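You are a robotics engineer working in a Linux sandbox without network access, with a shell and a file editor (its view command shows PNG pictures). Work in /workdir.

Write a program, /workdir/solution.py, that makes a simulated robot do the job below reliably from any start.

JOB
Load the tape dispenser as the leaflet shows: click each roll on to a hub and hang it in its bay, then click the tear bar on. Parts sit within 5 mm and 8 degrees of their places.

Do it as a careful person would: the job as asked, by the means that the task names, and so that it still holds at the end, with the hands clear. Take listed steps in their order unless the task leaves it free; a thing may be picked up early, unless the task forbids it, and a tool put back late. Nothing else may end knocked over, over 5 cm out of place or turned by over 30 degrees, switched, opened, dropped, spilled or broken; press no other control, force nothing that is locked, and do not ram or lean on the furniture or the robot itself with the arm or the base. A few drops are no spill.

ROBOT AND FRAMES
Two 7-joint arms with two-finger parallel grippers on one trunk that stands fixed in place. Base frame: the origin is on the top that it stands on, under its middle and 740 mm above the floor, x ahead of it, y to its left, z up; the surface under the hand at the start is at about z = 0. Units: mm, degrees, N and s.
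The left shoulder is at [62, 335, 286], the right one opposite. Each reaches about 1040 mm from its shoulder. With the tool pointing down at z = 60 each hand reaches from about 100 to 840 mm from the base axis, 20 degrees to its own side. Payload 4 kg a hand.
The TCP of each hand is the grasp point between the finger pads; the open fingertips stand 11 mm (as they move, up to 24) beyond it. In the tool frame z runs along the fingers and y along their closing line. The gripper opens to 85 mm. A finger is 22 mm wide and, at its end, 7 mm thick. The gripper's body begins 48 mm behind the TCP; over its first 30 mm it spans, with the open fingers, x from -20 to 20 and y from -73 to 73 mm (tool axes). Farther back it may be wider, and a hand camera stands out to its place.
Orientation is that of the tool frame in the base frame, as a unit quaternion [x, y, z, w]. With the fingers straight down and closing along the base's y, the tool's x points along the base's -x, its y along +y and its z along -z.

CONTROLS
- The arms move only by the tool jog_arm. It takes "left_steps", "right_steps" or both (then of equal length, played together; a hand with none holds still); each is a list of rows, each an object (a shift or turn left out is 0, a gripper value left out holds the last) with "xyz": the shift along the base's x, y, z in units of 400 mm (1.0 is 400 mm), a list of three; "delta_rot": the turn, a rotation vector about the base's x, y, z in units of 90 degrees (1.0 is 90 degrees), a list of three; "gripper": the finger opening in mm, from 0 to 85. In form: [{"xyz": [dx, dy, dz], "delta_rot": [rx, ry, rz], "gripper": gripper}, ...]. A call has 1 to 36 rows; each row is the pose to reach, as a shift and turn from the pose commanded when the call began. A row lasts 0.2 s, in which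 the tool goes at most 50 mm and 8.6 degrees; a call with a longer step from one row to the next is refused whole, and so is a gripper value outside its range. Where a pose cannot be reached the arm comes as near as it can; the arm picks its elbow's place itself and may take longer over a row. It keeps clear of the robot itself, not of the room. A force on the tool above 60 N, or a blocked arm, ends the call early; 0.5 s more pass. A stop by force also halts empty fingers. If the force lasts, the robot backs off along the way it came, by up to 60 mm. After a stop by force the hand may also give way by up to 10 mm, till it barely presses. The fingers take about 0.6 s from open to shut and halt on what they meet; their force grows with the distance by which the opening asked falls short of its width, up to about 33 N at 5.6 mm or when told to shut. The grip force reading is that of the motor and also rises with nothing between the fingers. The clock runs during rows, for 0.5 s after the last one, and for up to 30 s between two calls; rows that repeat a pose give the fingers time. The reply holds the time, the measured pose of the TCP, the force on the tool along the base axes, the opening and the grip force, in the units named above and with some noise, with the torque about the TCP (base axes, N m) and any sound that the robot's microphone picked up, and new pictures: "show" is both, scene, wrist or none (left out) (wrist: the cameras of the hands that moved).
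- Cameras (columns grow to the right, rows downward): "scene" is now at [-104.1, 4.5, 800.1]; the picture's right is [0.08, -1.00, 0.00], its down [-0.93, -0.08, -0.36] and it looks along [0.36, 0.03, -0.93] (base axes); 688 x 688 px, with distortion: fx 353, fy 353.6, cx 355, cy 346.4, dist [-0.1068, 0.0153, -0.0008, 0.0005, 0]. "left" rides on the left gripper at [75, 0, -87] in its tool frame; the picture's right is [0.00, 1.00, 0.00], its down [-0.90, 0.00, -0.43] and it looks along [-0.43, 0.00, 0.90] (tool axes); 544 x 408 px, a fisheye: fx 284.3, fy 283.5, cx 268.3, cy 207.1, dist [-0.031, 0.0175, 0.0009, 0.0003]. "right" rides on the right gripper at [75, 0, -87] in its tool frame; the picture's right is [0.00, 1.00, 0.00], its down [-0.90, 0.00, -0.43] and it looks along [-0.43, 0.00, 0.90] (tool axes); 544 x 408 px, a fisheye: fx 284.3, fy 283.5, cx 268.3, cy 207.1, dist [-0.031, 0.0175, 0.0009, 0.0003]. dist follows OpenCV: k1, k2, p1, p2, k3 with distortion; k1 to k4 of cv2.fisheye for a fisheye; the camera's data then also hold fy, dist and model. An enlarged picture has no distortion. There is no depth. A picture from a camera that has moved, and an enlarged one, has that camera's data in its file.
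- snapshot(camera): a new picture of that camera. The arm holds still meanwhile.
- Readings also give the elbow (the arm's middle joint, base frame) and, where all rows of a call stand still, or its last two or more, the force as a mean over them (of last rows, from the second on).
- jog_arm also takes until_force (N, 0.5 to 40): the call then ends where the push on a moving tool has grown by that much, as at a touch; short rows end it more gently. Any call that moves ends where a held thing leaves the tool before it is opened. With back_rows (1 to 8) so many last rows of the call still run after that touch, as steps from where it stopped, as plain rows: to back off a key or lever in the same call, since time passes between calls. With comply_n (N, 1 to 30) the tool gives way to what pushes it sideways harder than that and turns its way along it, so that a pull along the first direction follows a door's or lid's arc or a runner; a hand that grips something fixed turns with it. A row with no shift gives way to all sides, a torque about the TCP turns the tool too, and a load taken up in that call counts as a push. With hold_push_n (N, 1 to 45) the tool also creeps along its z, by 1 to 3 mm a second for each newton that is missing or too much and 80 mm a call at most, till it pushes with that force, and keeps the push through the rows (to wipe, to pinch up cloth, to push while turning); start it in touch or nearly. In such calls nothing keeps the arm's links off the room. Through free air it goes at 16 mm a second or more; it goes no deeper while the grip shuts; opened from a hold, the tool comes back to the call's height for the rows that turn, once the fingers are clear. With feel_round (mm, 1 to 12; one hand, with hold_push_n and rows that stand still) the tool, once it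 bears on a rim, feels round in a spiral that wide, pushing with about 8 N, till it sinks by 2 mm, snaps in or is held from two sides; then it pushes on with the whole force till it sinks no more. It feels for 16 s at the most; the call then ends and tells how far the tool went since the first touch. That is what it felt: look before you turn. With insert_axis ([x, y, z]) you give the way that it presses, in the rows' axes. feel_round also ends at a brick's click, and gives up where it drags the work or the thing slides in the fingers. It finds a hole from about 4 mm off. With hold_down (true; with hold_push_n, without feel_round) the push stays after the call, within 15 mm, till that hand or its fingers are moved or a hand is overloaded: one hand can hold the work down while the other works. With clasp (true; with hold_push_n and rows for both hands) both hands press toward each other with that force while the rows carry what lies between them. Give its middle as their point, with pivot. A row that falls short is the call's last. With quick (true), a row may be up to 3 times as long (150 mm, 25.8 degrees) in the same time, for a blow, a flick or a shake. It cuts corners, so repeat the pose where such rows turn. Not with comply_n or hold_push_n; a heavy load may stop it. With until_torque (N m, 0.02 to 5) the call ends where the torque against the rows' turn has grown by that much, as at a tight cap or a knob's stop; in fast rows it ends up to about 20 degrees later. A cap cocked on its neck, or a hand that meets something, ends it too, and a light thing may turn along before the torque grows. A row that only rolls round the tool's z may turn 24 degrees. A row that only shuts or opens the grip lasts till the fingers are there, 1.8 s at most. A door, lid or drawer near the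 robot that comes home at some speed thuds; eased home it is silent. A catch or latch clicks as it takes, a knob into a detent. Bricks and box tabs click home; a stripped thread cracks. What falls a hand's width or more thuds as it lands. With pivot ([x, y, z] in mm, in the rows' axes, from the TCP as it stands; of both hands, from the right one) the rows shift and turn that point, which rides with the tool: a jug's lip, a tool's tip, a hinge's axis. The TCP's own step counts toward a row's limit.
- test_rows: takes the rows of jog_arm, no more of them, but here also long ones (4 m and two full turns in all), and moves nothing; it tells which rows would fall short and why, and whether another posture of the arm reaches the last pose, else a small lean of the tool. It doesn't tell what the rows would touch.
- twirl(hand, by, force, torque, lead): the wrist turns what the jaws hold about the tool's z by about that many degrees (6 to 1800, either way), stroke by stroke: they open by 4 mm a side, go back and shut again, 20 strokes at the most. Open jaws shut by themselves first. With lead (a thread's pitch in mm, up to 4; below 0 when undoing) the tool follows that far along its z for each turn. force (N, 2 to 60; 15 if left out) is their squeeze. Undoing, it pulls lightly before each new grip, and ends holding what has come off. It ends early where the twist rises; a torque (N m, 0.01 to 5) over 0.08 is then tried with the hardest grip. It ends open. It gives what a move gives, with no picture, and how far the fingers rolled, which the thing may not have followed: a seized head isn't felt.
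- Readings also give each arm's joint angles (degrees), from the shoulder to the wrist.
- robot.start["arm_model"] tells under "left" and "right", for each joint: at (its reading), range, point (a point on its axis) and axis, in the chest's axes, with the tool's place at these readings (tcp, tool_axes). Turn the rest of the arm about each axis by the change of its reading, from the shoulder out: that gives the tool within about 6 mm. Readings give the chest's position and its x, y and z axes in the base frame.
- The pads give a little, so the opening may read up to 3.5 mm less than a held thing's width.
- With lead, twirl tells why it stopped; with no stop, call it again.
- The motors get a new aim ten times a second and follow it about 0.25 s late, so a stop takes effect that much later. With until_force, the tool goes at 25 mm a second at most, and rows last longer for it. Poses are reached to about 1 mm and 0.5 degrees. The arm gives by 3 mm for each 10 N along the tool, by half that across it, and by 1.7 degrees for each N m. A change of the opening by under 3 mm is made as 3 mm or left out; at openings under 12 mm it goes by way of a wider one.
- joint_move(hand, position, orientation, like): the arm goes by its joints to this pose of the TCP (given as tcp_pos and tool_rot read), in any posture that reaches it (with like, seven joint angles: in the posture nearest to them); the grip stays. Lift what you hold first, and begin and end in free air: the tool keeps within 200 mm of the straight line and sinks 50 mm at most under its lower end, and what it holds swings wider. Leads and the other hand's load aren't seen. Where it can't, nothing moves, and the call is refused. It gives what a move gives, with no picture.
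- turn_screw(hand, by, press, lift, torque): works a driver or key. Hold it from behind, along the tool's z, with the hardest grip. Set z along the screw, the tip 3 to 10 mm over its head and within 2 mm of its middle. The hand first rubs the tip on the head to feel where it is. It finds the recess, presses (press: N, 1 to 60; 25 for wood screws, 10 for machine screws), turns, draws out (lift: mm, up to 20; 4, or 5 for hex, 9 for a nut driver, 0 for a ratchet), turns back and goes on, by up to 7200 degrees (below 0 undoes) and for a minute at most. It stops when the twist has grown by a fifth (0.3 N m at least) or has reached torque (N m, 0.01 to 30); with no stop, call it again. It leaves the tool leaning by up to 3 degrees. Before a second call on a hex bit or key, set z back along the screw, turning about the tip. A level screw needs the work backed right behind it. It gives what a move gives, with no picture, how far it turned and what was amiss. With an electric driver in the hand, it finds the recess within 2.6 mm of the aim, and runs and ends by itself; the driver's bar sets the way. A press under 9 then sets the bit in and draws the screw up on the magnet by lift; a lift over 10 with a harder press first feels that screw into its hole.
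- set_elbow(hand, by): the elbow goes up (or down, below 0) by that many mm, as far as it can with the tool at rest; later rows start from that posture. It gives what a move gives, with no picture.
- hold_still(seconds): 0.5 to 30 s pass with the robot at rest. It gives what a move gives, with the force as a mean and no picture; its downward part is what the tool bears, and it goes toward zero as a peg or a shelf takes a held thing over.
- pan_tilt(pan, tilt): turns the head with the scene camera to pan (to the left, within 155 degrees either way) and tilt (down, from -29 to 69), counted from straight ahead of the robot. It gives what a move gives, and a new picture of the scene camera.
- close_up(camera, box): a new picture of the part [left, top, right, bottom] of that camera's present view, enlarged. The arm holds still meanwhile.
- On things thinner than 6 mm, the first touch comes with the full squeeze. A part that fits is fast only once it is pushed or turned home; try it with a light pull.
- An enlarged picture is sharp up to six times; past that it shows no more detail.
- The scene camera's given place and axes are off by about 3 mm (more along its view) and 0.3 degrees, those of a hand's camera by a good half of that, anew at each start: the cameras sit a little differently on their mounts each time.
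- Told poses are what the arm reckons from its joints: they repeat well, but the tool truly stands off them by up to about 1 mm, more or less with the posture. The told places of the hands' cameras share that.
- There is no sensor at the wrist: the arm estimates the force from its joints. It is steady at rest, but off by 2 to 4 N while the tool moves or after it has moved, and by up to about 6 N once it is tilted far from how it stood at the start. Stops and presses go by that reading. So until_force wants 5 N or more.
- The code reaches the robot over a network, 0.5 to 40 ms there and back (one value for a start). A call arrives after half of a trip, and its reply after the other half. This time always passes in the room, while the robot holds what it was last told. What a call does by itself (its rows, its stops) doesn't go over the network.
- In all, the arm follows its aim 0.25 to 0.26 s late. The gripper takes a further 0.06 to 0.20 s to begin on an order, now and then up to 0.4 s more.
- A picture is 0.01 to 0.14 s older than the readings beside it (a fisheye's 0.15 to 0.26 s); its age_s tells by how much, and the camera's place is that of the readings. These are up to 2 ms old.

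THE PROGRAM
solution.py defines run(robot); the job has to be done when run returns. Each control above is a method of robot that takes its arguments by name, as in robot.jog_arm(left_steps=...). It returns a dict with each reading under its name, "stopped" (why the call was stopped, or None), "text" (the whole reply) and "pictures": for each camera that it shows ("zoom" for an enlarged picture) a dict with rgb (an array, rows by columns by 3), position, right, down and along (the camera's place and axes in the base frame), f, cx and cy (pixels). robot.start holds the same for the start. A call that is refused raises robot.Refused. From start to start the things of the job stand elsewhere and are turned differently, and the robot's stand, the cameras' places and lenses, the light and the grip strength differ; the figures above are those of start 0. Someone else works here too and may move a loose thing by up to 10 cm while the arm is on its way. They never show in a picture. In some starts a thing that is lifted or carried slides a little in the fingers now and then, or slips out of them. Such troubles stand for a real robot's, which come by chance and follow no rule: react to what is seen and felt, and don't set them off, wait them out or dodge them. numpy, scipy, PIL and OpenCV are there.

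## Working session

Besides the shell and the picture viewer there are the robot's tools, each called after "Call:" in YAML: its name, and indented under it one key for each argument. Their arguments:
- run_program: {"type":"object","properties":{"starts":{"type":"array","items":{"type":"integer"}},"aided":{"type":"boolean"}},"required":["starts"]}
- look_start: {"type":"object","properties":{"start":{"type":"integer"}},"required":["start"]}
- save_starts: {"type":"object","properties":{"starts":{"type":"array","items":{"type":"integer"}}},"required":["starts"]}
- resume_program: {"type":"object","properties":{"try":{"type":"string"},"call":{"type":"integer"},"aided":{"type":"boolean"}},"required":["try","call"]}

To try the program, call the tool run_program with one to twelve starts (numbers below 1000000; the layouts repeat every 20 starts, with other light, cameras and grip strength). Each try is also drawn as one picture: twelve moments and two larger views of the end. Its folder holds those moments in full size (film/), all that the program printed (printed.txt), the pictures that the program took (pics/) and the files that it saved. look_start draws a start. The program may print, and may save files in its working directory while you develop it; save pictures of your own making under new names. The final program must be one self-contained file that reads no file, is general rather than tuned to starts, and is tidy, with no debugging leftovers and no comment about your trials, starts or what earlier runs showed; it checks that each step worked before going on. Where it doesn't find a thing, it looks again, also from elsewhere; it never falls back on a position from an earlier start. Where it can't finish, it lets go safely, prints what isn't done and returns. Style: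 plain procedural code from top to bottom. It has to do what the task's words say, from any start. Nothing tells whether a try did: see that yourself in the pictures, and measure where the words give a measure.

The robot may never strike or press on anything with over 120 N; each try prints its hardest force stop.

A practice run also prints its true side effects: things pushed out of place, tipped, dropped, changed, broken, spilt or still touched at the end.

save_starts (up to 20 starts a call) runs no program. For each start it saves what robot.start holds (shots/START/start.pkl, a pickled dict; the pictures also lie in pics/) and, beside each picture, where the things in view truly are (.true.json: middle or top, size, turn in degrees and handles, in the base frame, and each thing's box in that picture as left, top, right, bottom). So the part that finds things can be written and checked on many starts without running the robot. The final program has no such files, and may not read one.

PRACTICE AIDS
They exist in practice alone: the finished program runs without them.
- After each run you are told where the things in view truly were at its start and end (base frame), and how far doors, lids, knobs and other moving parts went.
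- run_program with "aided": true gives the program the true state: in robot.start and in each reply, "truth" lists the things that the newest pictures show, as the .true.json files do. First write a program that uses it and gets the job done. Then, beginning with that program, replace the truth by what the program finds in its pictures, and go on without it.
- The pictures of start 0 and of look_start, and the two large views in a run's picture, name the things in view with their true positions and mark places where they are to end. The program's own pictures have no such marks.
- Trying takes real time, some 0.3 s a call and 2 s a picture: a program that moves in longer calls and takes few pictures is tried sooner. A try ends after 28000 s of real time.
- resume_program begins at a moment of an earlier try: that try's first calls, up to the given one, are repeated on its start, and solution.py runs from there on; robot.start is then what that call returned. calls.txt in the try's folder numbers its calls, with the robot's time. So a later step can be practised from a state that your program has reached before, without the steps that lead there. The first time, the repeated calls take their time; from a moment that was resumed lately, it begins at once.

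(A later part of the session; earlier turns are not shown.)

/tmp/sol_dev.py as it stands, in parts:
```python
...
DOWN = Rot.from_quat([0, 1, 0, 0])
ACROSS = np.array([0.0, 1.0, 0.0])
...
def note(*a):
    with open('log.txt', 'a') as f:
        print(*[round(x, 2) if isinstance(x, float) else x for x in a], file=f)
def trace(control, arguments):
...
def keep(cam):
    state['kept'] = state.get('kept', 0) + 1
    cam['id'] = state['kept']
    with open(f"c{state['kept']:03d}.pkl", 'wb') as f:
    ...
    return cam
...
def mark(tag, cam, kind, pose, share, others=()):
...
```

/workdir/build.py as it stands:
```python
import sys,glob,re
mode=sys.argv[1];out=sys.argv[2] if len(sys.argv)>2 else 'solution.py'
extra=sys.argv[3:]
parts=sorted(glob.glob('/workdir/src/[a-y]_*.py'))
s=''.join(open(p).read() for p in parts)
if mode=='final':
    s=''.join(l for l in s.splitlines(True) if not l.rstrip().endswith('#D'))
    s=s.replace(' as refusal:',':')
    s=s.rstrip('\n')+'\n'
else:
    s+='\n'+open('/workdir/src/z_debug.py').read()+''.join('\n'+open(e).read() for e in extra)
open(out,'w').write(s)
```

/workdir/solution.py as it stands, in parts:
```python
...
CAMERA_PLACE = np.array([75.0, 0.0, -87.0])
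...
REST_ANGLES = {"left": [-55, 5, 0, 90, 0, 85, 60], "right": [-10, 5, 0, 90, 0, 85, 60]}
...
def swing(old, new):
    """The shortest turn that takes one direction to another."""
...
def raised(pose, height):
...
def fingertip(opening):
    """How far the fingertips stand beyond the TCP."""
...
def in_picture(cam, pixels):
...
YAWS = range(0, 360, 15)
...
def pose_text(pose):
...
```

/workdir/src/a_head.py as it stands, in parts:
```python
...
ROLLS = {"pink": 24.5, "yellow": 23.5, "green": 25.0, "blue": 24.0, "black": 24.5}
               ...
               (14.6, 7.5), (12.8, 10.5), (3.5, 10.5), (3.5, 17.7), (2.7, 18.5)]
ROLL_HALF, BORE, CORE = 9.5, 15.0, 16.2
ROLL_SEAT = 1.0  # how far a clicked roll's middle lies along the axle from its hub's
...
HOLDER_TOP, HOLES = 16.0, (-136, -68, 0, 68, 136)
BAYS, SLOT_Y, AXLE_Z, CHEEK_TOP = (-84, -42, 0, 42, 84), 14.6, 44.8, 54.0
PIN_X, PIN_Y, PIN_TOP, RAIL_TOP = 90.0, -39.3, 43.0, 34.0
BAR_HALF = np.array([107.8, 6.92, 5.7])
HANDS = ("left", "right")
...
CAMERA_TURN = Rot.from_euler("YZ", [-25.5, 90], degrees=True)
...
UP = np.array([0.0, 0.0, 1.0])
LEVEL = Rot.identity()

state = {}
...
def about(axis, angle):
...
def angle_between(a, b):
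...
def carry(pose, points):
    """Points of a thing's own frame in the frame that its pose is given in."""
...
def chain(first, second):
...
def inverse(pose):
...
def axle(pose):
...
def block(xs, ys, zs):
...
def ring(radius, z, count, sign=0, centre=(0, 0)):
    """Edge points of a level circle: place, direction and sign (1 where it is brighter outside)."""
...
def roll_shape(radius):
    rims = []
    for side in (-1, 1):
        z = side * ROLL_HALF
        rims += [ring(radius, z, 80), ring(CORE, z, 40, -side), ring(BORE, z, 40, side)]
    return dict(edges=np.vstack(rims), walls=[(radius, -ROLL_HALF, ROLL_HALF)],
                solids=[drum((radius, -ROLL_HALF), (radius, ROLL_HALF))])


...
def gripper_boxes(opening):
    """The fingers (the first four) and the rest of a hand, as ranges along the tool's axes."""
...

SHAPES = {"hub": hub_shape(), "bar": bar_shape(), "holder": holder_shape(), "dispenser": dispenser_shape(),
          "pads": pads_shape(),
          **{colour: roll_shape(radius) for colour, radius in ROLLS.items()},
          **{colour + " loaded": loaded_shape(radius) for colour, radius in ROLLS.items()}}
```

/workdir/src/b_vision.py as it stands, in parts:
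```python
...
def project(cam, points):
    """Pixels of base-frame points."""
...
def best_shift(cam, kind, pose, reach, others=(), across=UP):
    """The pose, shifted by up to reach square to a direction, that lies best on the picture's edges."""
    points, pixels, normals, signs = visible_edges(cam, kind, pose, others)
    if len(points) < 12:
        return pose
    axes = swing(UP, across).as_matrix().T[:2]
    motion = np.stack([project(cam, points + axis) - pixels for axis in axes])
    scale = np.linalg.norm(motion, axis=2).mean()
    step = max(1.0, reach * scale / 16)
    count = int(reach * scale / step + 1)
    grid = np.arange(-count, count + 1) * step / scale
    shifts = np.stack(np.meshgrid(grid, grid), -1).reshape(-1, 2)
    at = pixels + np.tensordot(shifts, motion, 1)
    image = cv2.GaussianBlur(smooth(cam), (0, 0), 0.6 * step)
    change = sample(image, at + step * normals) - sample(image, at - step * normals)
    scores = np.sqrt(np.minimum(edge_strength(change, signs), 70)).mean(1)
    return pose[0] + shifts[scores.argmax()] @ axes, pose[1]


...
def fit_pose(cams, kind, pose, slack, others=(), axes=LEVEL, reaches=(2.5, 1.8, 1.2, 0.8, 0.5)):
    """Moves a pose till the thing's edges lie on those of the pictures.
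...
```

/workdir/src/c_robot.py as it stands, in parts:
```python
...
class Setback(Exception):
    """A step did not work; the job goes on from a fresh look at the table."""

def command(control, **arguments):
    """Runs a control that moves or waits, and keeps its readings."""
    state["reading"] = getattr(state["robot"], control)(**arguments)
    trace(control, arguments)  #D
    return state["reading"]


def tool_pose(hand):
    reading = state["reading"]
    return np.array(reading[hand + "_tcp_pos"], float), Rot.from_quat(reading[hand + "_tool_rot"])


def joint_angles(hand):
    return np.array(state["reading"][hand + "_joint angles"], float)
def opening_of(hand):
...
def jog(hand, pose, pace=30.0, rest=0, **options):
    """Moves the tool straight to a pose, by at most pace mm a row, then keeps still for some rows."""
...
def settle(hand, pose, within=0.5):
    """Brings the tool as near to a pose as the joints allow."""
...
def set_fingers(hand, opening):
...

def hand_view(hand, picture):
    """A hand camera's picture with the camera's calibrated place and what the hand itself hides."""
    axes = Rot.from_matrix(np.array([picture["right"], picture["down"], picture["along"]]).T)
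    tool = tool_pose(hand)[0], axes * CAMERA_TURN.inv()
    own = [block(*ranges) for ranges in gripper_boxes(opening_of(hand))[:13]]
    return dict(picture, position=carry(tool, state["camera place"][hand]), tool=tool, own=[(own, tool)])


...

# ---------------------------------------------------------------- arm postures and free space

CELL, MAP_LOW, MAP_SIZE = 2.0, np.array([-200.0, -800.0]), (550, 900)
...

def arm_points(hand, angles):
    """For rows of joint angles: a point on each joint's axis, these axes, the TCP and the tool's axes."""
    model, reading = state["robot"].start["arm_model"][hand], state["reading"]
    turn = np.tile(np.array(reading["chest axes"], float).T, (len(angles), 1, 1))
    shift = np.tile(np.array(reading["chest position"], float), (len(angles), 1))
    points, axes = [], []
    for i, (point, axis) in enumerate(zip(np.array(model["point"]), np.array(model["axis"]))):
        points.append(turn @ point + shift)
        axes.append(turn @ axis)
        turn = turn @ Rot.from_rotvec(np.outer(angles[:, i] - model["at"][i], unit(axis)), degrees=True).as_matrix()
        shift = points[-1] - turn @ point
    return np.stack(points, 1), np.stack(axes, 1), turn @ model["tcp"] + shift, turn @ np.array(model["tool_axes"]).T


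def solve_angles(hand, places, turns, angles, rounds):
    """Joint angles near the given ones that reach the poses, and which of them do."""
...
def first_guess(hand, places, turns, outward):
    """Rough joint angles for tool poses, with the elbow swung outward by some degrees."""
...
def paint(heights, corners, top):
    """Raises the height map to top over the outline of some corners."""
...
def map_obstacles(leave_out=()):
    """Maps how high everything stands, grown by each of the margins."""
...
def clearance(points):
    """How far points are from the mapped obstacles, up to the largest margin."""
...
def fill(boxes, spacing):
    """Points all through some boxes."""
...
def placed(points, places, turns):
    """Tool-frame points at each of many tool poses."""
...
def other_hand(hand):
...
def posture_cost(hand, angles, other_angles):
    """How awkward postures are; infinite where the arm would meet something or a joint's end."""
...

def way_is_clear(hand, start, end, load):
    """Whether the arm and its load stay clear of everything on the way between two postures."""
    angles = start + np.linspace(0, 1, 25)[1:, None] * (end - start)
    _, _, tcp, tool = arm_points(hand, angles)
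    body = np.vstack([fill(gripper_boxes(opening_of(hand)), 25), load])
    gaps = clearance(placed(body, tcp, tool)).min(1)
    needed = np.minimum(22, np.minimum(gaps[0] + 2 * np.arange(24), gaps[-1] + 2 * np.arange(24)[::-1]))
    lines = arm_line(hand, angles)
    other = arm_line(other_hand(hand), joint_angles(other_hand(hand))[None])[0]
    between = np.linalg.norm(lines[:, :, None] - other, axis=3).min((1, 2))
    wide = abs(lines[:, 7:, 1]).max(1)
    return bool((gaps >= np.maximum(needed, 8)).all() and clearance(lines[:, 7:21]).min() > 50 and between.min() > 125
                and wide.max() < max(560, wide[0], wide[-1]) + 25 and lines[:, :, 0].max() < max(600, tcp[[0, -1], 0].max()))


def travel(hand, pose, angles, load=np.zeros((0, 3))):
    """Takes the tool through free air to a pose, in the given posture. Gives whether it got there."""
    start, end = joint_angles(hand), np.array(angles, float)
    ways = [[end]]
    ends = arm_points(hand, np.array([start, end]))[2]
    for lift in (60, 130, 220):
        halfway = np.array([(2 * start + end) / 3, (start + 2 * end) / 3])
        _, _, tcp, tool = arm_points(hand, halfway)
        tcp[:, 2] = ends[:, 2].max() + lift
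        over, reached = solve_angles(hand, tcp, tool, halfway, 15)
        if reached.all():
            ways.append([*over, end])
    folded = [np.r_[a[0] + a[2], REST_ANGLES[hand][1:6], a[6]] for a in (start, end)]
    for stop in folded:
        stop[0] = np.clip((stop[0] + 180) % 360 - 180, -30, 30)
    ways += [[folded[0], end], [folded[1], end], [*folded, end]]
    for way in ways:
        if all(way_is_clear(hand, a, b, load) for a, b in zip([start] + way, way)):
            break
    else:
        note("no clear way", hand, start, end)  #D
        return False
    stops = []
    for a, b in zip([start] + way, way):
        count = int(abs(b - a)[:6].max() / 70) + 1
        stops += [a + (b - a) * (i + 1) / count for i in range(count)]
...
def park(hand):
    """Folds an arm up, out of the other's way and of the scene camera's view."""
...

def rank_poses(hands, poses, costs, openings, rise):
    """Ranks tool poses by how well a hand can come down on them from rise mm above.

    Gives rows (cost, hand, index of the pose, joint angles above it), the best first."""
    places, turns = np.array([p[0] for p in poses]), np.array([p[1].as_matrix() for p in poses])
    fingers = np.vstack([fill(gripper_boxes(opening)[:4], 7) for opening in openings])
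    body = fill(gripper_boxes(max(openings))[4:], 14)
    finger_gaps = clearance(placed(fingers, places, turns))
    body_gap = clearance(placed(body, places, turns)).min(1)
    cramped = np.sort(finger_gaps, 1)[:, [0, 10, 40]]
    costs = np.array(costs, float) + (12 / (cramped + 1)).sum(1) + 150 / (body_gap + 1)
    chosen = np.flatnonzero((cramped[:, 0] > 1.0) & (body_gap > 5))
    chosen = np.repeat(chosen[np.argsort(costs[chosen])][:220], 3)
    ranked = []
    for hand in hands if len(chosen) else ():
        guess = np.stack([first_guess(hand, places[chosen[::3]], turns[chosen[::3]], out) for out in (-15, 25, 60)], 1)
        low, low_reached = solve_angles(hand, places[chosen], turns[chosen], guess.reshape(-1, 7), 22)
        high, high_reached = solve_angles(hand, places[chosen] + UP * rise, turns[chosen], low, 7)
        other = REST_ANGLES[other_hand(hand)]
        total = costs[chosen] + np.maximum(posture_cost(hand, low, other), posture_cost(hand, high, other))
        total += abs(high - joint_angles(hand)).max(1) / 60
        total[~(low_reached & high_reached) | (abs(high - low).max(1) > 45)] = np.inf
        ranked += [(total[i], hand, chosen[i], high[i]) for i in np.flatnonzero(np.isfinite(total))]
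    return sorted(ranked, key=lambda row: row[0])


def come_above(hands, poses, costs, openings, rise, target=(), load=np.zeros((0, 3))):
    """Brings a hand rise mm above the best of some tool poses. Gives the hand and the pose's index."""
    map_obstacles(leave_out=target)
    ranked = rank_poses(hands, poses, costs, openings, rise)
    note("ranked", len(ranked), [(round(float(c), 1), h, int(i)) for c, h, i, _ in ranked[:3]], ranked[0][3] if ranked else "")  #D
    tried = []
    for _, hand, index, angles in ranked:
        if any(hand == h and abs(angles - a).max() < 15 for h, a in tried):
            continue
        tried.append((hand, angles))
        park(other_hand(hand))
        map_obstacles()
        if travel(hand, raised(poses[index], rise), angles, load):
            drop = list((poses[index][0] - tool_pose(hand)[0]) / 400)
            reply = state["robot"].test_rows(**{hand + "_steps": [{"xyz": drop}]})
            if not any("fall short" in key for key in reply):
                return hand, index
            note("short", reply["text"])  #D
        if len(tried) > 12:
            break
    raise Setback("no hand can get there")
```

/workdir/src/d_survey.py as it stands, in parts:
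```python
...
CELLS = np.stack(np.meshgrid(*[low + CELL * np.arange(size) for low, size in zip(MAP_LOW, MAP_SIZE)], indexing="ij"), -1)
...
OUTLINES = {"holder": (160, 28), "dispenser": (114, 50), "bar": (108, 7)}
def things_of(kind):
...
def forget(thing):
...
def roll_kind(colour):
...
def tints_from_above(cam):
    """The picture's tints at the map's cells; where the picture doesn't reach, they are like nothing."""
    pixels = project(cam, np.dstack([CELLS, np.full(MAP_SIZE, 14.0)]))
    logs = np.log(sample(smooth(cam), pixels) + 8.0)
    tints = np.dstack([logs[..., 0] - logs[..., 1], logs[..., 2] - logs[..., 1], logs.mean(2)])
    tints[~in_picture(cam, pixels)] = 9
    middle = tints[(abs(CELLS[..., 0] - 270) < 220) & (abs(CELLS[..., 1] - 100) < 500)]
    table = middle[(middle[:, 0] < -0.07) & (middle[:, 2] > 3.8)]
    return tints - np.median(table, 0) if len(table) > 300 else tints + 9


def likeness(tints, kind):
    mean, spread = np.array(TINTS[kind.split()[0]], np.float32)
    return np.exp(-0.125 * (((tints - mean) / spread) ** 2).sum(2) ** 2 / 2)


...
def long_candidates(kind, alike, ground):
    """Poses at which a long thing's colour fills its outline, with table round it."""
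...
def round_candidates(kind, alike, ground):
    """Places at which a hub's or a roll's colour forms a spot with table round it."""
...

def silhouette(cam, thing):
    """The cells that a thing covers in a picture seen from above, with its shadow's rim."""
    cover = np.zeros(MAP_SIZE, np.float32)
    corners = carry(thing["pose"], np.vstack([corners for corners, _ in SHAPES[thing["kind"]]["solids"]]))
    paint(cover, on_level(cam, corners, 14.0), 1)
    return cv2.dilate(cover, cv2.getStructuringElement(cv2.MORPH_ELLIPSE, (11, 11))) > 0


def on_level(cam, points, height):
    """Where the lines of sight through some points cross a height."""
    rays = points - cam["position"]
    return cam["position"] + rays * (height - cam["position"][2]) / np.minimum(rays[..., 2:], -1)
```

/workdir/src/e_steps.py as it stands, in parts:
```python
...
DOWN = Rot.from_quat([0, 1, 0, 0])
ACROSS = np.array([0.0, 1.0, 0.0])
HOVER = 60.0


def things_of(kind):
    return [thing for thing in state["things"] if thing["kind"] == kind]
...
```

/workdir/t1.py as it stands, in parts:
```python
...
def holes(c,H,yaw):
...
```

View /workdir/v/m.png

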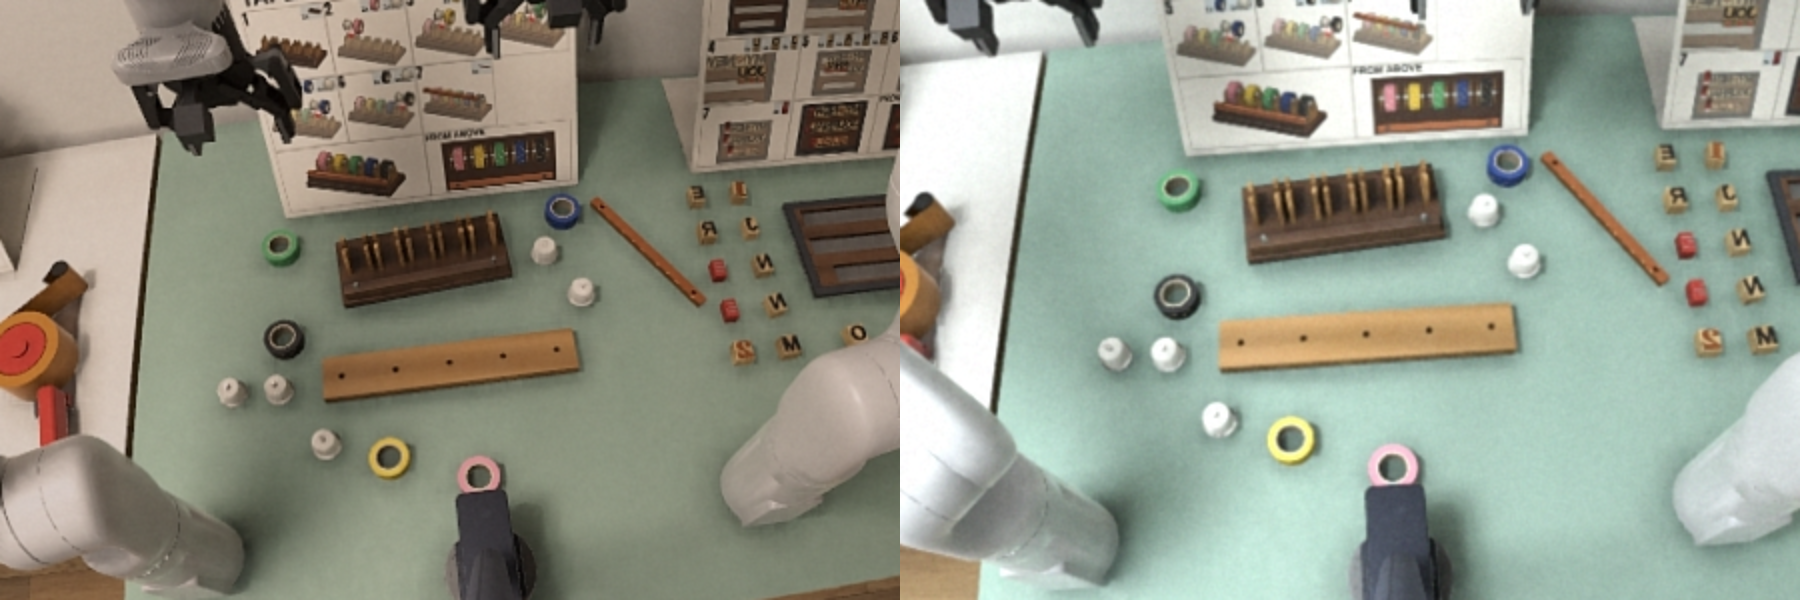

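```bash
cd /workdir && python3 - <<'EOF'
s=open('src/b_vision.py').read()
s=s.replace('''    """The pose, shifted by up to reach square to a direction, that lies best on the picture's edges."""''','''    """The pose, shifted by up to reach square to a direction, that lies best on the picture's edges,
    and how strong these edges are."""''')
s=s.replace('''    if len(points) < 12:
        return pose
''','''    if len(points) < 12:
        return pose, 0.0
''')
s=s.replace("    return pose[0] + shifts[scores.argmax()] @ axes, pose[1]\n","    return (pose[0] + shifts[scores.argmax()] @ axes, pose[1]), scores.max()\n")
open('src/b_vision.py','w').write(s)

s=open('src/c_robot.py').read()
a=s.index("def command(");b=s.index("def tool_pose")
s=s[:a]+'''def command(control, **arguments):
    """Runs a control that moves or waits, keeps its readings and sees that a held thing is still there."""
    reply = state["reading"] = getattr(state["robot"], control)(**arguments)
    trace(control, arguments)  #D
    state["snapped"] |= "snap" in reply["text"]
    held = state["held"]
    if held and opening_of(held["hand"]) < held["width"] - 6:
        state["held"] = None
        raise Setback(f"the {held['kind']} slipped out of the fingers")
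    return reply


'''+s[b:]
a=s.index("def hand_view(");b=s.index("# ---------------------------------------------------------------- arm postures")
s=s[:a]+'''def view(camera, picture):
    """A picture; one from a hand gets the camera's calibrated place and what the hand itself hides."""
    if camera == "scene":
        return dict(picture, name=camera)
    axes = Rot.from_matrix(np.array([picture["right"], picture["down"], picture["along"]]).T)
    tool = tool_pose(camera)[0], axes * CAMERA_TURN.inv()
    own = [block(*ranges) for ranges in gripper_boxes(opening_of(camera))[:13]]
    return dict(picture, name=camera, position=carry(tool, state["camera place"][camera]), tool=tool, own=[(own, tool)])


def snapshot(camera):
    return keep(view(camera, state["robot"].snapshot(camera=camera)["pictures"][camera]))  #D
    return view(camera, state["robot"].snapshot(camera=camera)["pictures"][camera])


def close_up(camera, place, half):
    """An enlarged picture of what lies within half mm of a place."""
    cam = state["robot"].start["pictures"][camera]
    if camera != "scene":
        tool = tool_pose(camera)
        right, down, along = (tool[1] * CAMERA_TURN).as_matrix().T
        cam = dict(cam, position=carry(tool, state["camera place"][camera]), right=right, down=down, along=along)
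    size = np.array(cam["rgb"].shape[1::-1]) - 1.0
    reach = np.clip(cam["f"] * np.arctan2(half, np.linalg.norm(place - cam["position"])), size[0] / 14, size[1] / 2)
    middle = np.clip(project(cam, place), reach, size - reach)
    reply = state["robot"].close_up(camera=camera, box=[*map(float, middle - reach), *map(float, middle + reach)])
    return keep(view(camera, reply["pictures"]["zoom"]))  #D
    return view(camera, reply["pictures"]["zoom"])


def calibrate_camera(hand):
    """Finds where a hand's camera truly sits, from how it sees the open finger pads."""
    cam = dict(close_up(hand, carry(tool_pose(hand), [0, 0, -8]), 62), own=[])
    tool = cam["tool"]
    pose, _ = best_shift(cam, "pads", tool, 6, across=tool[0] - cam["position"])
    pose, share = fit_pose([cam], "pads", pose, (3, 3, 3, 0.1, 0.1, 0.1))
    note("calibrate", hand, carry(inverse(pose), cam["position"]), share)  #D
    if share > 0.6:
        state["camera place"][hand] = carry(inverse(pose), cam["position"])
    return share > 0.6


'''+s[b:]
s=s.replace("def travel(hand, pose, angles, load=np.zeros((0, 3))):","def travel(hand, pose, angles):")
s=s.replace("def way_is_clear(hand, start, end, load):","def way_is_clear(hand, start, end):")
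s=s.replace("way_is_clear(hand, a, b, load)","way_is_clear(hand, a, b)")
s=s.replace('''    body = np.vstack([fill(gripper_boxes(opening_of(hand)), 25), load])
''','''    body, held = fill(gripper_boxes(opening_of(hand)), 25), state["held"]
    if held and held["hand"] == hand:
        body = np.vstack([body, carry(held["in hand"], corners_of(held["kind"]))])
''')
s=s.replace("rise, target=(), load=np.zeros((0, 3))):","rise, target=()):").replace("angles, load):","angles):")
open('src/c_robot.py','w').write(s)

s=open('src/a_head.py').read()
s=s.rstrip('\n')+'''


def corners_of(kind):
    return np.vstack([corners for corners, _ in SHAPES[kind]["solids"]])


'''
s=s.replace("SHAPES = {","SHAPES = {",1)
s=s.replace("LEVEL = Rot.identity()\n","ACROSS = np.array([0.0, 1.0, 0.0])\nLEVEL = Rot.identity()\nDOWN = Rot.from_quat([0, 1, 0, 0])\nYAWS = range(0, 360, 15)\n")
open('src/a_head.py','w').write(s)

s=open('src/d_survey.py').read()
s=s.replace('''    table = middle[(middle[:, 0] < -0.07) & (middle[:, 2] > 3.8)]
    return tints - np.median(table, 0) if len(table) > 300 else tints + 9
''','''    greenish = middle[(middle[:, 0] + 0.3 * middle[:, 1] < -0.02) & (middle[:, 2] > 3.8)]
    return tints - np.median(greenish, 0) if len(greenish) > 300 else tints + 9
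''')
s=s.replace("np.exp(-0.125 * (((tints - mean) / spread) ** 2).sum(2) ** 2 / 2)","np.exp(-((((tints - mean) / spread) ** 2).sum(2) / 4) ** 2)")
a=s.index("def silhouette(")
s=s[:a]+'''def on_level(cam, points, height):
    """Where the lines of sight through some points cross a height."""
    rays = points - cam["position"]
    return cam["position"] + rays * (height - cam["position"][2]) / np.minimum(rays[..., 2:], -1)


def disc(width):
    return cv2.getStructuringElement(cv2.MORPH_ELLIPSE, (int(width / CELL) | 1,) * 2)


def broad(mask, width):
    """The parts of a mask that are at least so wide."""
    return cv2.morphologyEx(mask.astype(np.uint8), cv2.MORPH_OPEN, disc(width)) > 0


def covered_by(cam, things):
    """The cells that some things cover in a picture, with the rim of their shadows."""
    cover = np.zeros(MAP_SIZE, np.float32)
    for thing in things:
        paint(cover, on_level(cam, carry(thing["pose"], corners_of(thing["kind"])), 14.0), 1)
    return cv2.dilate(cover, disc(20)) > 0


def hiding(cam, thing=None):
    """What may hide a thing from a camera: the other things and what is held."""
    pairs = [(SHAPES[other["kind"]]["solids"], other["pose"]) for other in state["things"] if other is not thing]
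    held = state["held"]
    if held and held["hand"] == cam["name"]:
        pairs.append((SHAPES[held["kind"]]["solids"], chain(cam["tool"], held["in hand"])))
    return pairs


def slack_of(kind):
    """How far a guessed pose may be off, in the thing's own axes."""
    if kind in ("holder", "dispenser"):
        return 4, 4, 1.5, 0.2, 0.2, 2
    return (4, 4, 1.5, 2, 1, 2) if kind == "bar" else (3, 3, 3, 8, 8, 0.01)


def best_fit(cam, kind, guesses, reach, others):
    """Fits a thing from the likeliest of some guessed poses. Gives the best pose and its share of matched edges."""
    shifted = sorted((best_shift(cam, kind, guess, reach, others) for guess in guesses), key=lambda row: -row[1])
    fits = []
    for pose, _ in shifted[:6]:
        for _ in range(1 if len(guesses) == 1 else 2):
            pose, share = fit_pose([cam], kind, pose, slack_of(kind), others, axes=pose[1])
        fits.append((pose, share))
    return max(fits, key=lambda fit: fit[1])


def rest_height(kind, turn):
    return -turn.apply(corners_of(kind))[:, 2].min()


def resting_poses(cam, kind, place, supports=(0,)):
    """The ways in which a hub or a roll may rest where it was seen."""
    tilts = (28, 60, 100, 142) if kind == "hub" else (22, 55, 90, 125, 158) if "loaded" in kind else (25, 55, 90)
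    turns = [LEVEL] + [about(about(UP, yaw).apply(ACROSS), tilt) for tilt in tilts for yaw in range(0, 360, 30)]
    return [(on_level(cam, place, support + rest_height(kind, turn)), turn) for support in supports for turn in turns]


def hole_seats(kind):
    """The poses of a hub, or of a roll on a hub, in the holder's holes."""
    height = HOLDER_TOP + HUB_HALF + (0 if kind == "hub" else ROLL_SEAT if "loaded" in kind else ROLL_SEAT + 2)
    return [(carry(holder["pose"], [x, 0, height]), LEVEL) for holder in things_of("holder") for x in HOLES]


def final_seats(kind):
    """The poses in the dispenser that the bar or a loaded roll is to end in."""
    if kind == "bar":
        seats = [(np.array([0, PIN_Y, RAIL_TOP + BAR_HALF[2]]), about(UP, yaw)) for yaw in (0, 180)]
    elif "loaded" in kind:
        seats = [(np.array([BAYS[list(ROLLS).index(kind.split()[0])] + ROLL_SEAT, SLOT_Y, AXLE_Z]), about(ACROSS, 90))]
    else:
        seats = []
    return [chain(dispenser["pose"], seat) for dispenser in things_of("dispenser") for seat in seats]


def sits_in(thing, seats, gap=4.0, angle=6.0):
    """Whether a thing has one of some poses, but for a turn about its axle."""
    place, turn = thing["pose"]
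    ways = np.eye(3)[[0, 2] if thing["kind"] == "bar" else [2]]
    return any(np.linalg.norm(place - seat[0]) < gap and
               all(angle_between(turn.apply(way), seat[1].apply(way)) < angle for way in ways) for seat in seats)


def grounded(cam, kind, pose):
    """A pose seen from afar, slid along the line of sight on to whatever must carry it."""
    for seat in final_seats(kind) + (hole_seats(kind) if kind not in OUTLINES else []):
        if sits_in(dict(kind=kind, pose=(on_level(cam, pose[0], seat[0][2]), pose[1])), [seat], 6, 12):
            return seat
    height = rest_height(kind, pose[1])
    for carrier, top in (("holder", HOLDER_TOP), ("dispenser", RAIL_TOP)):
        place = on_level(cam, pose[0], height + top)
        for thing in things_of(carrier):
            if (abs(carry(inverse(thing["pose"]), place)[:2]) < np.array(OUTLINES[carrier]) - 5).all():
                return place, pose[1]
    return on_level(cam, pose[0], height), pose[1]


def confirm(cam, kind, candidate):
    """Looks closely at a candidate, and keeps it if the thing's edges are there."""
    if kind in OUTLINES:
        near = close_up(cam["name"], candidate[0], OUTLINES[kind][0] + 40)
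        flips = {"dispenser": [LEVEL, about(UP, 180)], "bar": [LEVEL, about([1, 0, 0], 90)]}.get(kind, [LEVEL])
        tries = [[(candidate[0], about(UP, yaw) * candidate[1] * flip) for flip in flips for yaw in (-2, 0, 2)]]
    else:
        near = close_up(cam["name"], candidate, 45)
        poses = resting_poses(near, kind, candidate)
        seats = [seat for seat in final_seats(kind) if np.linalg.norm(on_level(near, seat[0], 14.0) - candidate) < 25]
        tries = [poses[:1] + seats, poses]
    pose, share = None, 0.0
    for guesses in tries:
        if share < 0.8:
            fit = best_fit(near, kind, guesses, 20 if kind in OUTLINES else 10, hiding(near))
            pose, share = fit if fit[1] > share else (pose, share)
    mark("confirm", near, kind, pose or guesses[0], share)  #D
    if share > 0.55:
        state["things"].append(dict(kind=kind, pose=grounded(near, kind, pose)))


def still_sought(kind):
    """How many things of a kind are neither found nor held."""
    total = len(ROLLS) - len(state["loaded"]) if kind == "hub" else 1
    under_rolls = [roll for colour in ROLLS for roll in things_of(colour) if sits_in(roll, hole_seats(colour))]
    held = bool(state["held"]) and state["held"]["kind"] == kind
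    return total - len(things_of(kind)) - held - (len(under_rolls) if kind == "hub" else 0)


def all_kinds():
    return ["dispenser", "holder", "bar", *map(roll_kind, ROLLS), "hub"]


def scan(cam):
    """Adds what a picture shows to the known things and to the bare parts of the table."""
    tints = tints_from_above(cam)
    table = likeness(tints, "table") > 0.3
    for kind in all_kinds():
        if still_sought(kind) <= 0:
            continue
        ground = table | covered_by(cam, things_of("holder") + things_of("dispenser"))
        alike = likeness(tints, kind)
        if kind in OUTLINES:
            candidates = long_candidates(kind, alike, ground.astype(np.float32))
        else:
            candidates = round_candidates(kind, alike * ~broad(~ground, 80), ground.astype(np.float32))
            known = [on_level(cam, thing["pose"][0], 14.0) for thing in state["things"] if thing["kind"] not in OUTLINES]
            candidates = [place for place in candidates if all(np.linalg.norm(place - other) > 24 for other in known)]
        for candidate in candidates:
            if still_sought(kind) > 0:
                confirm(cam, kind, candidate)
    state["bare"] |= broad(table, 8) | covered_by(cam, state["things"])
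    map_clutter()


def map_clutter():
    """Guesses the height of all that is neither table nor a known thing: small things are low,
    large ones higher, and the large ones at the back are leaflets that lean away."""
    large = broad(~state["bare"], 100)
    slope = np.cumsum(large & (CELLS[..., 0] > 440), 0) * CELL * 1.75
    heights = np.maximum(broad(~state["bare"], 10) * 25.0, large * np.clip(slope + 10, 45, 275))
    heights[CELLS[..., 0] > 730] = 900
    state["clutter"] = heights.astype(np.float32)


def survey(needed):
    """Looks the whole table over afresh, and from more places for as long as a needed kind is missing."""
    for hand in HANDS:
        park(hand)
    command("hold_still", seconds=0.5)
    state["things"], state["bare"] = [], np.zeros(MAP_SIZE, bool)
    scan(snapshot("scene"))
    scan(snapshot("left"))
    free = [hand for hand in HANDS if not state["held"] or state["held"]["hand"] != hand]
    for x, y, yaw in ((280, 450, 180), (280, 0, 180), (300, 250, 0), (300, -200, 0), (250, 600, 90), (250, -300, 270)):
        if all(things_of(kind) or still_sought(kind) <= 0 for kind in needed):
            return
        poses = [(np.array([x, y, 220.0]), about(UP, yaw + more) * DOWN) for more in (0, -30, 30)]
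        try:
            hand, _ = come_above(free, poses, [0, 2, 2], (85,), 30)
        except Setback:
            continue
        command("hold_still", seconds=0.5)
        scan(snapshot(hand))


'''
open('src/d_survey.py','w').write(s)
s=open('src/a_head.py').read()
s=s.replace("ROLL_HALF, BORE, CORE = 9.5, 15.0, 16.2","HUB_HALF, ROLL_HALF, BORE, CORE = 10.5, 9.5, 15.0, 16.2")
s=s.replace("rims += [ring(radius, z, 80), ring(CORE","rims += [ring(radius - 0.08, z, 80), ring(CORE")
open('src/a_head.py','w').write(s)
EOF
```

```text
(no output)
```

```bash
cd /workdir && python3 - <<'EOF'
s=open('src/c_robot.py').read()
a=s.index("def rank_poses(")
s=s[:a]+'''def tightness(poses, openings):
    """What it costs to bring a hand to tool poses for lack of room; infinite where it doesn't fit."""
    places, turns = np.array([p[0] for p in poses]), np.array([p[1].as_matrix() for p in poses])
    fingers = np.vstack([fill(gripper_boxes(opening)[:4], 7) for opening in openings])
    gaps = np.sort(clearance(placed(fingers, places, turns)), 1)[:, [0, 10, 40]]
    body_gap = clearance(placed(fill(gripper_boxes(max(openings))[4:], 14), places, turns)).min(1)
    return np.where((gaps[:, 0] > 1.0) & (body_gap > 5), (12 / (gaps + 1)).sum(1) + 150 / (body_gap + 1), np.inf)


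def slant_cost(poses):
    """What a slanted tool costs; infinite where it leans too far or its fingers don't close on the level."""
    axes = np.array([pose[1].as_matrix()[2] for pose in poses])
    lean, roll = np.degrees(np.arccos(np.clip(-axes[:, 2], -1, 1))), np.degrees(np.arcsin(np.minimum(abs(axes[:, 1]), 1)))
    return np.where((lean < 57) & (roll < 13), lean / 12 + roll / 2, np.inf)


def rank_poses(poses, costs, openings, rise, most=200):
    """Ranks tool poses, with their costs for each hand, by how well it can come down on them from rise mm above.

    Gives rows (cost, hand, index of the pose, joint angles above it), the best first."""
    places, turns = np.array([p[0] for p in poses]), np.array([p[1].as_matrix() for p in poses])
    shared = slant_cost(poses)
    level = np.flatnonzero(np.isfinite(shared))
    if len(level):
        shared[level] += tightness([poses[i] for i in level], openings)
    ranked = []
    for hand in costs:
        total = shared + costs[hand]
        chosen = np.argsort(total)[:min(most, np.isfinite(total).sum())]
        if len(chosen) == 0:
            continue
        guess = np.stack([first_guess(hand, places[chosen], turns[chosen], out) for out in (-15, 25, 60)], 1)
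        chosen = np.repeat(chosen, 3)
        low, low_reached = solve_angles(hand, places[chosen], turns[chosen], guess.reshape(-1, 7), 22)
        high, high_reached = solve_angles(hand, places[chosen] + UP * rise, turns[chosen], low, 7)
        other = REST_ANGLES[other_hand(hand)]
        total = total[chosen] + np.maximum(posture_cost(hand, low, other), posture_cost(hand, high, other))
        total += abs(high - joint_angles(hand)).max(1) / 60
        total[~(low_reached & high_reached) | (abs(high - low).max(1) > 45)] = np.inf
        ranked += [(total[i], hand, chosen[i], high[i]) for i in np.flatnonzero(np.isfinite(total))]
    return sorted(ranked, key=lambda row: row[0])


def come_above(poses, costs, openings, rise, leave_out=()):
    """Brings a hand rise mm above the best of some tool poses. Gives the hand and the pose's index."""
    map_obstacles(leave_out)
    ranked = rank_poses(poses, costs, openings, rise)
    note("ranked", len(ranked), [(round(float(c), 1), h, int(i)) for c, h, i, _ in ranked[:3]], ranked[0][3].round() if ranked else "")  #D
    tried = []
    for _, hand, index, angles in ranked:
        if any(hand == h and abs(angles - a).max() < 15 for h, a in tried):
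            continue
        tried.append((hand, angles))
        park(other_hand(hand))
        map_obstacles()
        if travel(hand, raised(poses[index], rise), angles):
            drop = list((poses[index][0] - tool_pose(hand)[0]) / 400)
            reply = state["robot"].test_rows(**{hand + "_steps": [{"xyz": drop}]})
            if not any("fall short" in key for key in reply):
                return hand, index
            note("short", reply["text"])  #D
        if len(tried) > 12:
            break
    raise Setback("no hand can get there")


'''
open('src/c_robot.py','w').write(s)
s=open('src/d_survey.py').read()
s=s.replace("hand, _ = come_above(free, poses, [0, 2, 2], (85,), 30)","hand, _ = come_above(poses, {hand: 0 for hand in free}, (85,), 30)")
s=s.replace('''        for candidate in candidates:
            if still_sought''','''        if kind in state["placed"]:
            candidates = [seat if kind == "bar" else on_level(cam, seat[0], 14.0) for seat in final_seats(kind)[:1]
                          if in_picture(cam, project(cam, seat[0]))] + candidates
        for candidate in candidates:
            if still_sought''')
open('src/d_survey.py','w').write(s)
EOF
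cat > src/e_steps.py <<'EOF'
# ---------------------------------------------------------------- measuring, taking and setting down

HOVER = 60.0


def locate(cam, thing, reach):
    """Measures a thing that lies within reach of where it is thought to be. Gives whether it is there."""
    kind, old, others = thing["kind"], thing["pose"], hiding(cam, thing)
    pose, share = best_fit(cam, kind, [old], reach, others)
    if share < 0.7 and kind not in OUTLINES:
        fit = best_fit(cam, kind, resting_poses(cam, kind, old[0], (0, 14)), reach, others)
        pose, share = fit if fit[1] > share else (pose, share)
    mark("locate", cam, kind, pose, share)  #D
    if share > 0.55:
        if kind not in OUTLINES:
            way = axle(pose) * (-1 if kind in ROLLS and axle(pose) @ axle(old) < 0 else 1)
            pose = pose[0], swing(axle(old), way) * old[1]
        thing["pose"] = pose
    return share > 0.55


def measure(hand, thing, half, reach, at=None):
    """Measures a thing in a hand's close-up of it, or of some place on it."""
    cam = close_up(hand, thing["pose"][0] if at is None else at, half)
    if not locate(cam, thing, reach):
        raise Setback(f"the {thing['kind']} is not where it was")


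def size_of(kind):
    """The half width of a picture that shows a part whole."""
    return {"hub": 32, "bar": 120}.get(kind, 38)


def check_hold():
    """Measures how the held thing sits in the fingers."""
    held = state["held"]
    kind, hand = held["kind"], held["hand"]
    cam = close_up(hand, chain(tool_pose(hand), held["in hand"])[0], size_of(kind))
    tool, fits = cam["tool"], []
    for slide, tip in [(0, 0)] + [(slide, tip) for slide in (0, 5) for tip in (0, -10, 10, -22, 22)]:
        place, turn = held["in hand"]
        pose = chain(tool, (place + UP * slide, about(ACROSS, tip) * turn))
        pose, _ = best_shift(cam, kind, pose, 6 if fits else 3, across=tool[0] - cam["position"])
        for _ in range(2):
            pose, share = fit_pose([cam], kind, pose, (2, 1, 2, 1.5, 5, 1.5), axes=tool[1])
        fits.append((pose, share))
        if share > 0.78:
            break
    pose, share = max(fits, key=lambda fit: fit[1])
    mark("held", cam, kind, pose, share)  #D
    note("   in hand", held["in hand"][0], "->", chain(inverse(tool), pose)[0], (chain(inverse(tool), pose)[1] * held["in hand"][1].inv()).as_rotvec(degrees=True))  #D
    if share < 0.5:
        raise Setback(f"the {kind} doesn't sit in the fingers as it should")
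    held["in hand"] = chain(inverse(tool), pose)


def grasp_pose(yaw, pitch, width, low):
    """A tool pose in a part's frame, with the pads' lowest corner at the height low."""
    if abs(pitch) > 90:
        return chain((np.zeros(3), about(ACROSS, 180)), grasp_pose(yaw, pitch - np.sign(pitch) * 180, width, low))
    heading = about(UP, yaw)
    turn = heading * about(ACROSS, pitch) * DOWN
    side, slant = (1 if pitch > 0 else -1), np.radians(abs(pitch))
    corner = heading.apply([side * (11 * np.cos(slant) - 6 * np.sin(slant)), 0, low])
    return corner - turn.apply([-side * 11, 0, fingertip(width)]), turn


def grip_of(kind):
    """How a part is gripped: its width, the pads' lowest height on it, and the tool's headings and pitches."""
    if kind == "bar":
        return 2 * BAR_HALF[1], -3.0, (0, 180), (0, -15, 15, -30, 30, -45, 45)
    if kind == "hub":
        return 29.2, -6.5, YAWS, (0, -15, 15, -30, 30, -45, 45, -55, 55)
    if kind in ROLLS:
        return 2 * ROLLS[kind], -6.0, YAWS, (0, -15, 15, -30, 30, -45, 45, -55, 55)
    return 2 * ROLLS[kind.split()[0]], -6.5, YAWS, (-40, -45, -50, -60, 60, -75, 75, -90, 90, -105, 105, -120, 120)


def hub_in_holder():
    return next((hub for hub in things_of("hub") if sits_in(hub, hole_seats("hub"), 5, 10)), None)


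def destination(kind):
    """Where a part goes next: the thing that takes it, the poses that it may have there, and their costs."""
    if kind == "bar":
        return things_of("dispenser")[0], final_seats(kind), [0, 0]
    if "loaded" in kind:
        seats = [chain(final_seats(kind)[0], (np.zeros(3), about(UP, spin))) for spin in range(0, 360, 5)]
        return things_of("dispenser")[0], seats, [0] * len(seats)
    if kind in ROLLS:
        hub = hub_in_holder()
        return hub, [(hub["pose"][0] + UP * (ROLL_SEAT + 2), about(UP, yaw)) for yaw in YAWS], [0] * len(YAWS)
    seats, costs = [], []
    for place, _ in hole_seats("hub"):
        room = min(np.linalg.norm(carry(thing["pose"], corners_of(thing["kind"]))[:, :2] - place[:2], axis=1).min()
                   for thing in state["things"] if thing["kind"] != "holder")
        seats += [(place, about(UP, yaw)) for yaw in YAWS]
        costs += [abs(place[1] - 50) / 25 + max(0, 70 - room) / 3 if room > 32 else np.inf] * len(YAWS)
    return things_of("holder")[0], seats, costs


def part_of(target):
    """The things that the fingers are meant to come close to at a target."""
    return [thing for thing in state["things"] if (thing is target and thing["kind"] != "holder") or
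            (target["kind"] == "dispenser" and sits_in(thing, final_seats(thing["kind"])))]


def onward_costs(kind, grasps, width):
    """For each hand, what it costs to bring a part to its destination in each of some grasps."""
    target, seats, costs = destination(kind)
    map_obstacles(part_of(target))
    onward = {hand: np.full(len(grasps), np.inf) for hand in HANDS}
    for i, grasp in enumerate(grasps):
        poses = [chain(seat, grasp) for seat in seats]
        for cost, hand, _, _ in rank_poses(poses, {hand: costs for hand in HANDS}, (width, width + 12), HOVER, 48):
            onward[hand][i] = min(onward[hand][i], cost)
    return onward


def take(thing):
    """Takes a part in the grasp that serves best here and at its destination, and lifts it."""
    kind = thing["kind"]
    width, low, yaws, pitches = grip_of(kind)
    openings = (width, width + 14)
    grasps = [grasp_pose(yaw, pitch, width, low) for pitch in pitches for yaw in yaws]
    onward = onward_costs(kind, grasps[::len(yaws)], width)
    note("onward", {h: onward[h].round(1).tolist() for h in HANDS})  #D
    costs = {hand: np.repeat(onward[hand], len(yaws)) for hand in HANDS}
    for _ in range(3):
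        planned = thing["pose"]
        hand, index = come_above([chain(planned, grasp) for grasp in grasps], costs, openings, HOVER, [thing])
        set_fingers(hand, openings[1])
        measure(hand, thing, size_of(kind) + 18, 14)
        for holder in things_of("holder"):
            if (abs(carry(inverse(holder["pose"]), thing["pose"][0])[:2]) < (200, 70)).all() and thing["pose"][0][2] < 24:
                locate(close_up(hand, thing["pose"][0], 110), holder, 12)
        map_obstacles([thing])
        pose = chain(thing["pose"], grasps[index])
        if angle_between(axle(planned), axle(thing["pose"])) < 8 and np.isfinite(tightness([pose], openings)[0]):
            break
    else:
        raise Setback(f"there is no room to take the {kind}")
    settle(hand, raised(pose, 26), within=1.0)
    measure(hand, thing, size_of(kind), 2)
    pose = chain(thing["pose"], grasps[index])
    if jog(hand, pose, pace=4, until_force=8)["stopped"] and jog(hand, pose, pace=2, until_force=8)["stopped"]:
        raise Setback(f"the fingers met something at the {kind}")
    settle(hand, pose, within=0.7)
    set_fingers(hand, 0)
    if not width - 5 < opening_of(hand) < width + 2:
        set_fingers(hand, openings[1])
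        raise Setback(f"the fingers missed the {kind}")
    forget(thing)
    state["held"] = {"kind": kind, "hand": hand, "width": width, "in hand": chain(inverse(tool_pose(hand)), thing["pose"])}
    jog(hand, raised(tool_pose(hand), 12), pace=4)
    jog(hand, raised(tool_pose(hand), HOVER - 12), rest=2)
    check_hold()


def lower(hand, pose, start):
    """Lowers the tool from start mm above a pose till it bears. Gives how far above the pose that was."""
    settle(hand, raised(pose, start))
    for _ in range(3):
        before = tool_pose(hand)[0][2]
        if not jog(hand, raised(pose, -5), pace=1.2, until_force=6)["stopped"]:
            return -5.0
        height = tool_pose(hand)[0][2]
        if height - pose[0][2] < 1.5 or before - height < 1:
            break
    note("   bears at", tool_pose(hand)[0] - pose[0])  #D
    return height - pose[0][2]


def let_go():
    """Opens the fingers a little and draws them up. Gives the part as it was left."""
    held, state["held"] = state["held"], None
    hand = held["hand"]
    thing = dict(kind=held["kind"], pose=chain(tool_pose(hand), held["in hand"]))
    state["things"].append(thing)
    set_fingers(hand, held["width"] + (7 if held["kind"] == "bar" else 11))
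    jog(hand, raised(tool_pose(hand), HOVER - 10), pace=10, rest=2)
    return thing


def put():
    """Brings the held part to its destination, lowers it into its seat and lets go."""
    held = state["held"]
    kind, hand, width = held["kind"], held["hand"], held["width"]
    target, seats, costs = destination(kind)
    entry = {"hub": 11, "bar": 13}.get(kind, 22 if kind in ROLLS else 37)
    rise = max(HOVER, entry + 45)

    def tool_goal(seat):
        return chain(seat, inverse(held["in hand"]))

    _, index = come_above([tool_goal(seat) for seat in seats], {hand: costs}, (width, width + 12), rise, part_of(target))
    for _ in range(3):
        seat = destination(kind)[1][index]
        place, turn = raised(tool_goal(seat), rise)
        back = turn.apply([0, 0, 0] if kind == "bar" else [-1, 0, 0]) * [1, 1, 0]
        jog(hand, (place + back * max(0, 20 + 1.3 * np.degrees(np.arcsin(turn.apply([1, 0, 0])[2]))), turn), rest=3)
        measure(hand, target, {"hub": 42, "holder": 90}.get(target["kind"], 140 if kind == "bar" else 100), 14, seat[0])
        if kind in ROLLS and hub_in_holder() is not target:
            raise Setback("the hub doesn't stand in the holder")
        seat = destination(kind)[1][index]
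        jog(hand, raised(tool_goal(seat), entry + 12), rest=2)
        check_hold()
        if -3 < lower(hand, tool_goal(seat), entry) < 2.5:
            break
        jog(hand, raised(tool_goal(seat), entry + 12), pace=5)
    else:
        raise Setback(f"the {kind} won't go into its seat")
    thing = let_go()
    measure(hand, thing, size_of(kind) + 8, 4)
    note("   off seat", thing["pose"][0] - seat[0], angle_between(axle(thing["pose"]), axle(seat)))  #D
    if not sits_in(thing, [seat]):
        raise Setback(f"the {kind} doesn't sit in its seat")
    if kind in ROLLS:
        forget(target)
    elif kind != "hub":
        state["placed"].add(kind)


def lay_down():
    """Lays the held part on a free spot of the table, as upright as the grasp allows."""
    held = state["held"]
    kind, hand = held["kind"], held["hand"]
    map_obstacles()
    spots = CELLS[170:320:10, 300:600:10].reshape(-1, 2)
    room = clearance(np.c_[spots, np.zeros(len(spots))][:, None] + UP * 70 * 0 + np.zeros((1, 1, 3)))[:, 0]
    raise Setback("todo")


def press(thing):
    """Presses the bar or a roll home with the fingertips. Gives whether it snapped."""
    if thing["kind"] == "bar":
        opening, top, yaws, near = 0, BAR_HALF[2], (0, 180), part_of(things_of("dispenser")[0])
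    else:
        opening, top, yaws, near = 35, ROLL_HALF, YAWS, [thing]

    def tool_goal(yaw):
        heading = thing["pose"][1].as_euler("ZYX", degrees=True)[0]
        return thing["pose"][0] + UP * (top + fingertip(opening)), about(UP, heading + yaw) * DOWN

    costs = {hand: 2 * (tool_pose(hand)[0][2] > 300) for hand in HANDS}
    hand, index = come_above([tool_goal(yaw) for yaw in yaws], costs, (opening,), 45, near)
    set_fingers(hand, opening)
    before = thing["pose"][0]
    measure(hand, thing, size_of(thing["kind"]), 8)
    if np.linalg.norm(thing["pose"][0] - before) > 10 or angle_between(abs(axle(thing["pose"])), UP) > 6:
        raise Setback(f"the {thing['kind']} doesn't lie ready to be pressed")
    pose, state["snapped"] = tool_goal(yaws[index]), False
    if -4 < lower(hand, pose, 6) < 4:
        for force in (18, 26, 35, 45):
            if not state["snapped"]:
                command("jog_arm", **{hand + "_steps": [{"xyz": [0, 0, 0]}] * 6}, hold_push_n=force)
    jog(hand, raised(tool_pose(hand), 25), pace=8)
    jog(hand, raised(pose, 45), rest=2)
    return hand, state["snapped"]


# ---------------------------------------------------------------- the job

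def in_place(kind):
    return any(sits_in(thing, final_seats(kind)) for thing in things_of(kind))


def undone():
    """What is not yet in its place, in the leaflet's order."""
    left = [colour for colour in ROLLS if not in_place(roll_kind(colour))]
    return left + ([] if in_place("bar") and state["bar clicked"] else ["bar"])


def needed_kinds():
    """The kinds of thing that the next steps need."""
    left = [colour for colour in ROLLS if colour + " loaded" not in state["placed"]]
    kinds = ["dispenser", *state["placed"]] + [roll_kind(colour) for colour in left[:1]]
    return kinds + (["bar"] if not left else [] if left[0] in state["loaded"] else ["holder", "hub"])


def the(kind):
    if not things_of(kind):
        raise Setback(f"the {kind} is not to be seen")
    return things_of(kind)[0]


def next_step(part):
    """Does the next step for a roll or for the bar."""
    the("dispenser")
    if state["held"]:
        put()
    elif part == "bar":
        if in_place("bar"):
            _, state["bar clicked"] = press(the("bar"))
            if not state["bar clicked"]:
                raise Setback("the bar didn't click")
        else:
            take(the("bar"))
    elif part in state["loaded"]:
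        take(the(roll_kind(part)))
    elif the("holder") and sits_in(the(part), hole_seats(part)):
        roll = the(part)
        hand, snapped = press(roll)
        if not snapped:
            raise Setback(f"the {part} roll didn't click")
        state["loaded"].add(part)
        roll["kind"] = roll_kind(part)
        measure(hand, roll, 42, 5)
    elif hub_in_holder():
        take(the(part))
    else:
        the("hub")
        holder = inverse(the("holder")["pose"])
        take(min(things_of("hub"), key=lambda hub: np.linalg.norm(np.maximum(abs(carry(holder, hub["pose"][0])[:2]) - OUTLINES["holder"], 0))))


def back_off():
    """Draws both hands up, clear of the things on the table."""
    for hand in HANDS:
        height = tool_pose(hand)[0][2]
        if height < 100:
            jog(hand, raised(tool_pose(hand), 115 - height), pace=10)


def run(robot):
    state.update({"robot": robot, "reading": robot.start, "held": None, "things": [], "loaded": set(), "placed": set(),
                  "snapped": False, "bar clicked": False, "camera place": {hand: CAMERA_PLACE for hand in HANDS},
                  "bare": np.zeros(MAP_SIZE, bool)})
    map_clutter()
    for hand in HANDS:
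        calibrate_camera(hand)
    for _ in range(6):
        try:
            back_off()
            survey(needed_kinds())
            note("SURVEY", *[f"\n   {t['kind']} {pose_text(t['pose'])}" for t in state["things"]])  #D
            if not undone():
                print("The dispenser is loaded.")
                return
            while undone():
                note("STEP", undone()[0], "held", state["held"] and state["held"]["kind"])  #D
                next_step(undone()[0])
        except Setback as setback:
            print(f"Looking again, as {setback}.")
            note("SETBACK", state["reading"]["time_s"], setback)  #D
    print("Not done:", ", ".join(undone()))
EOF
python3 build.py dev solution.py
```

```text
(no output)
```

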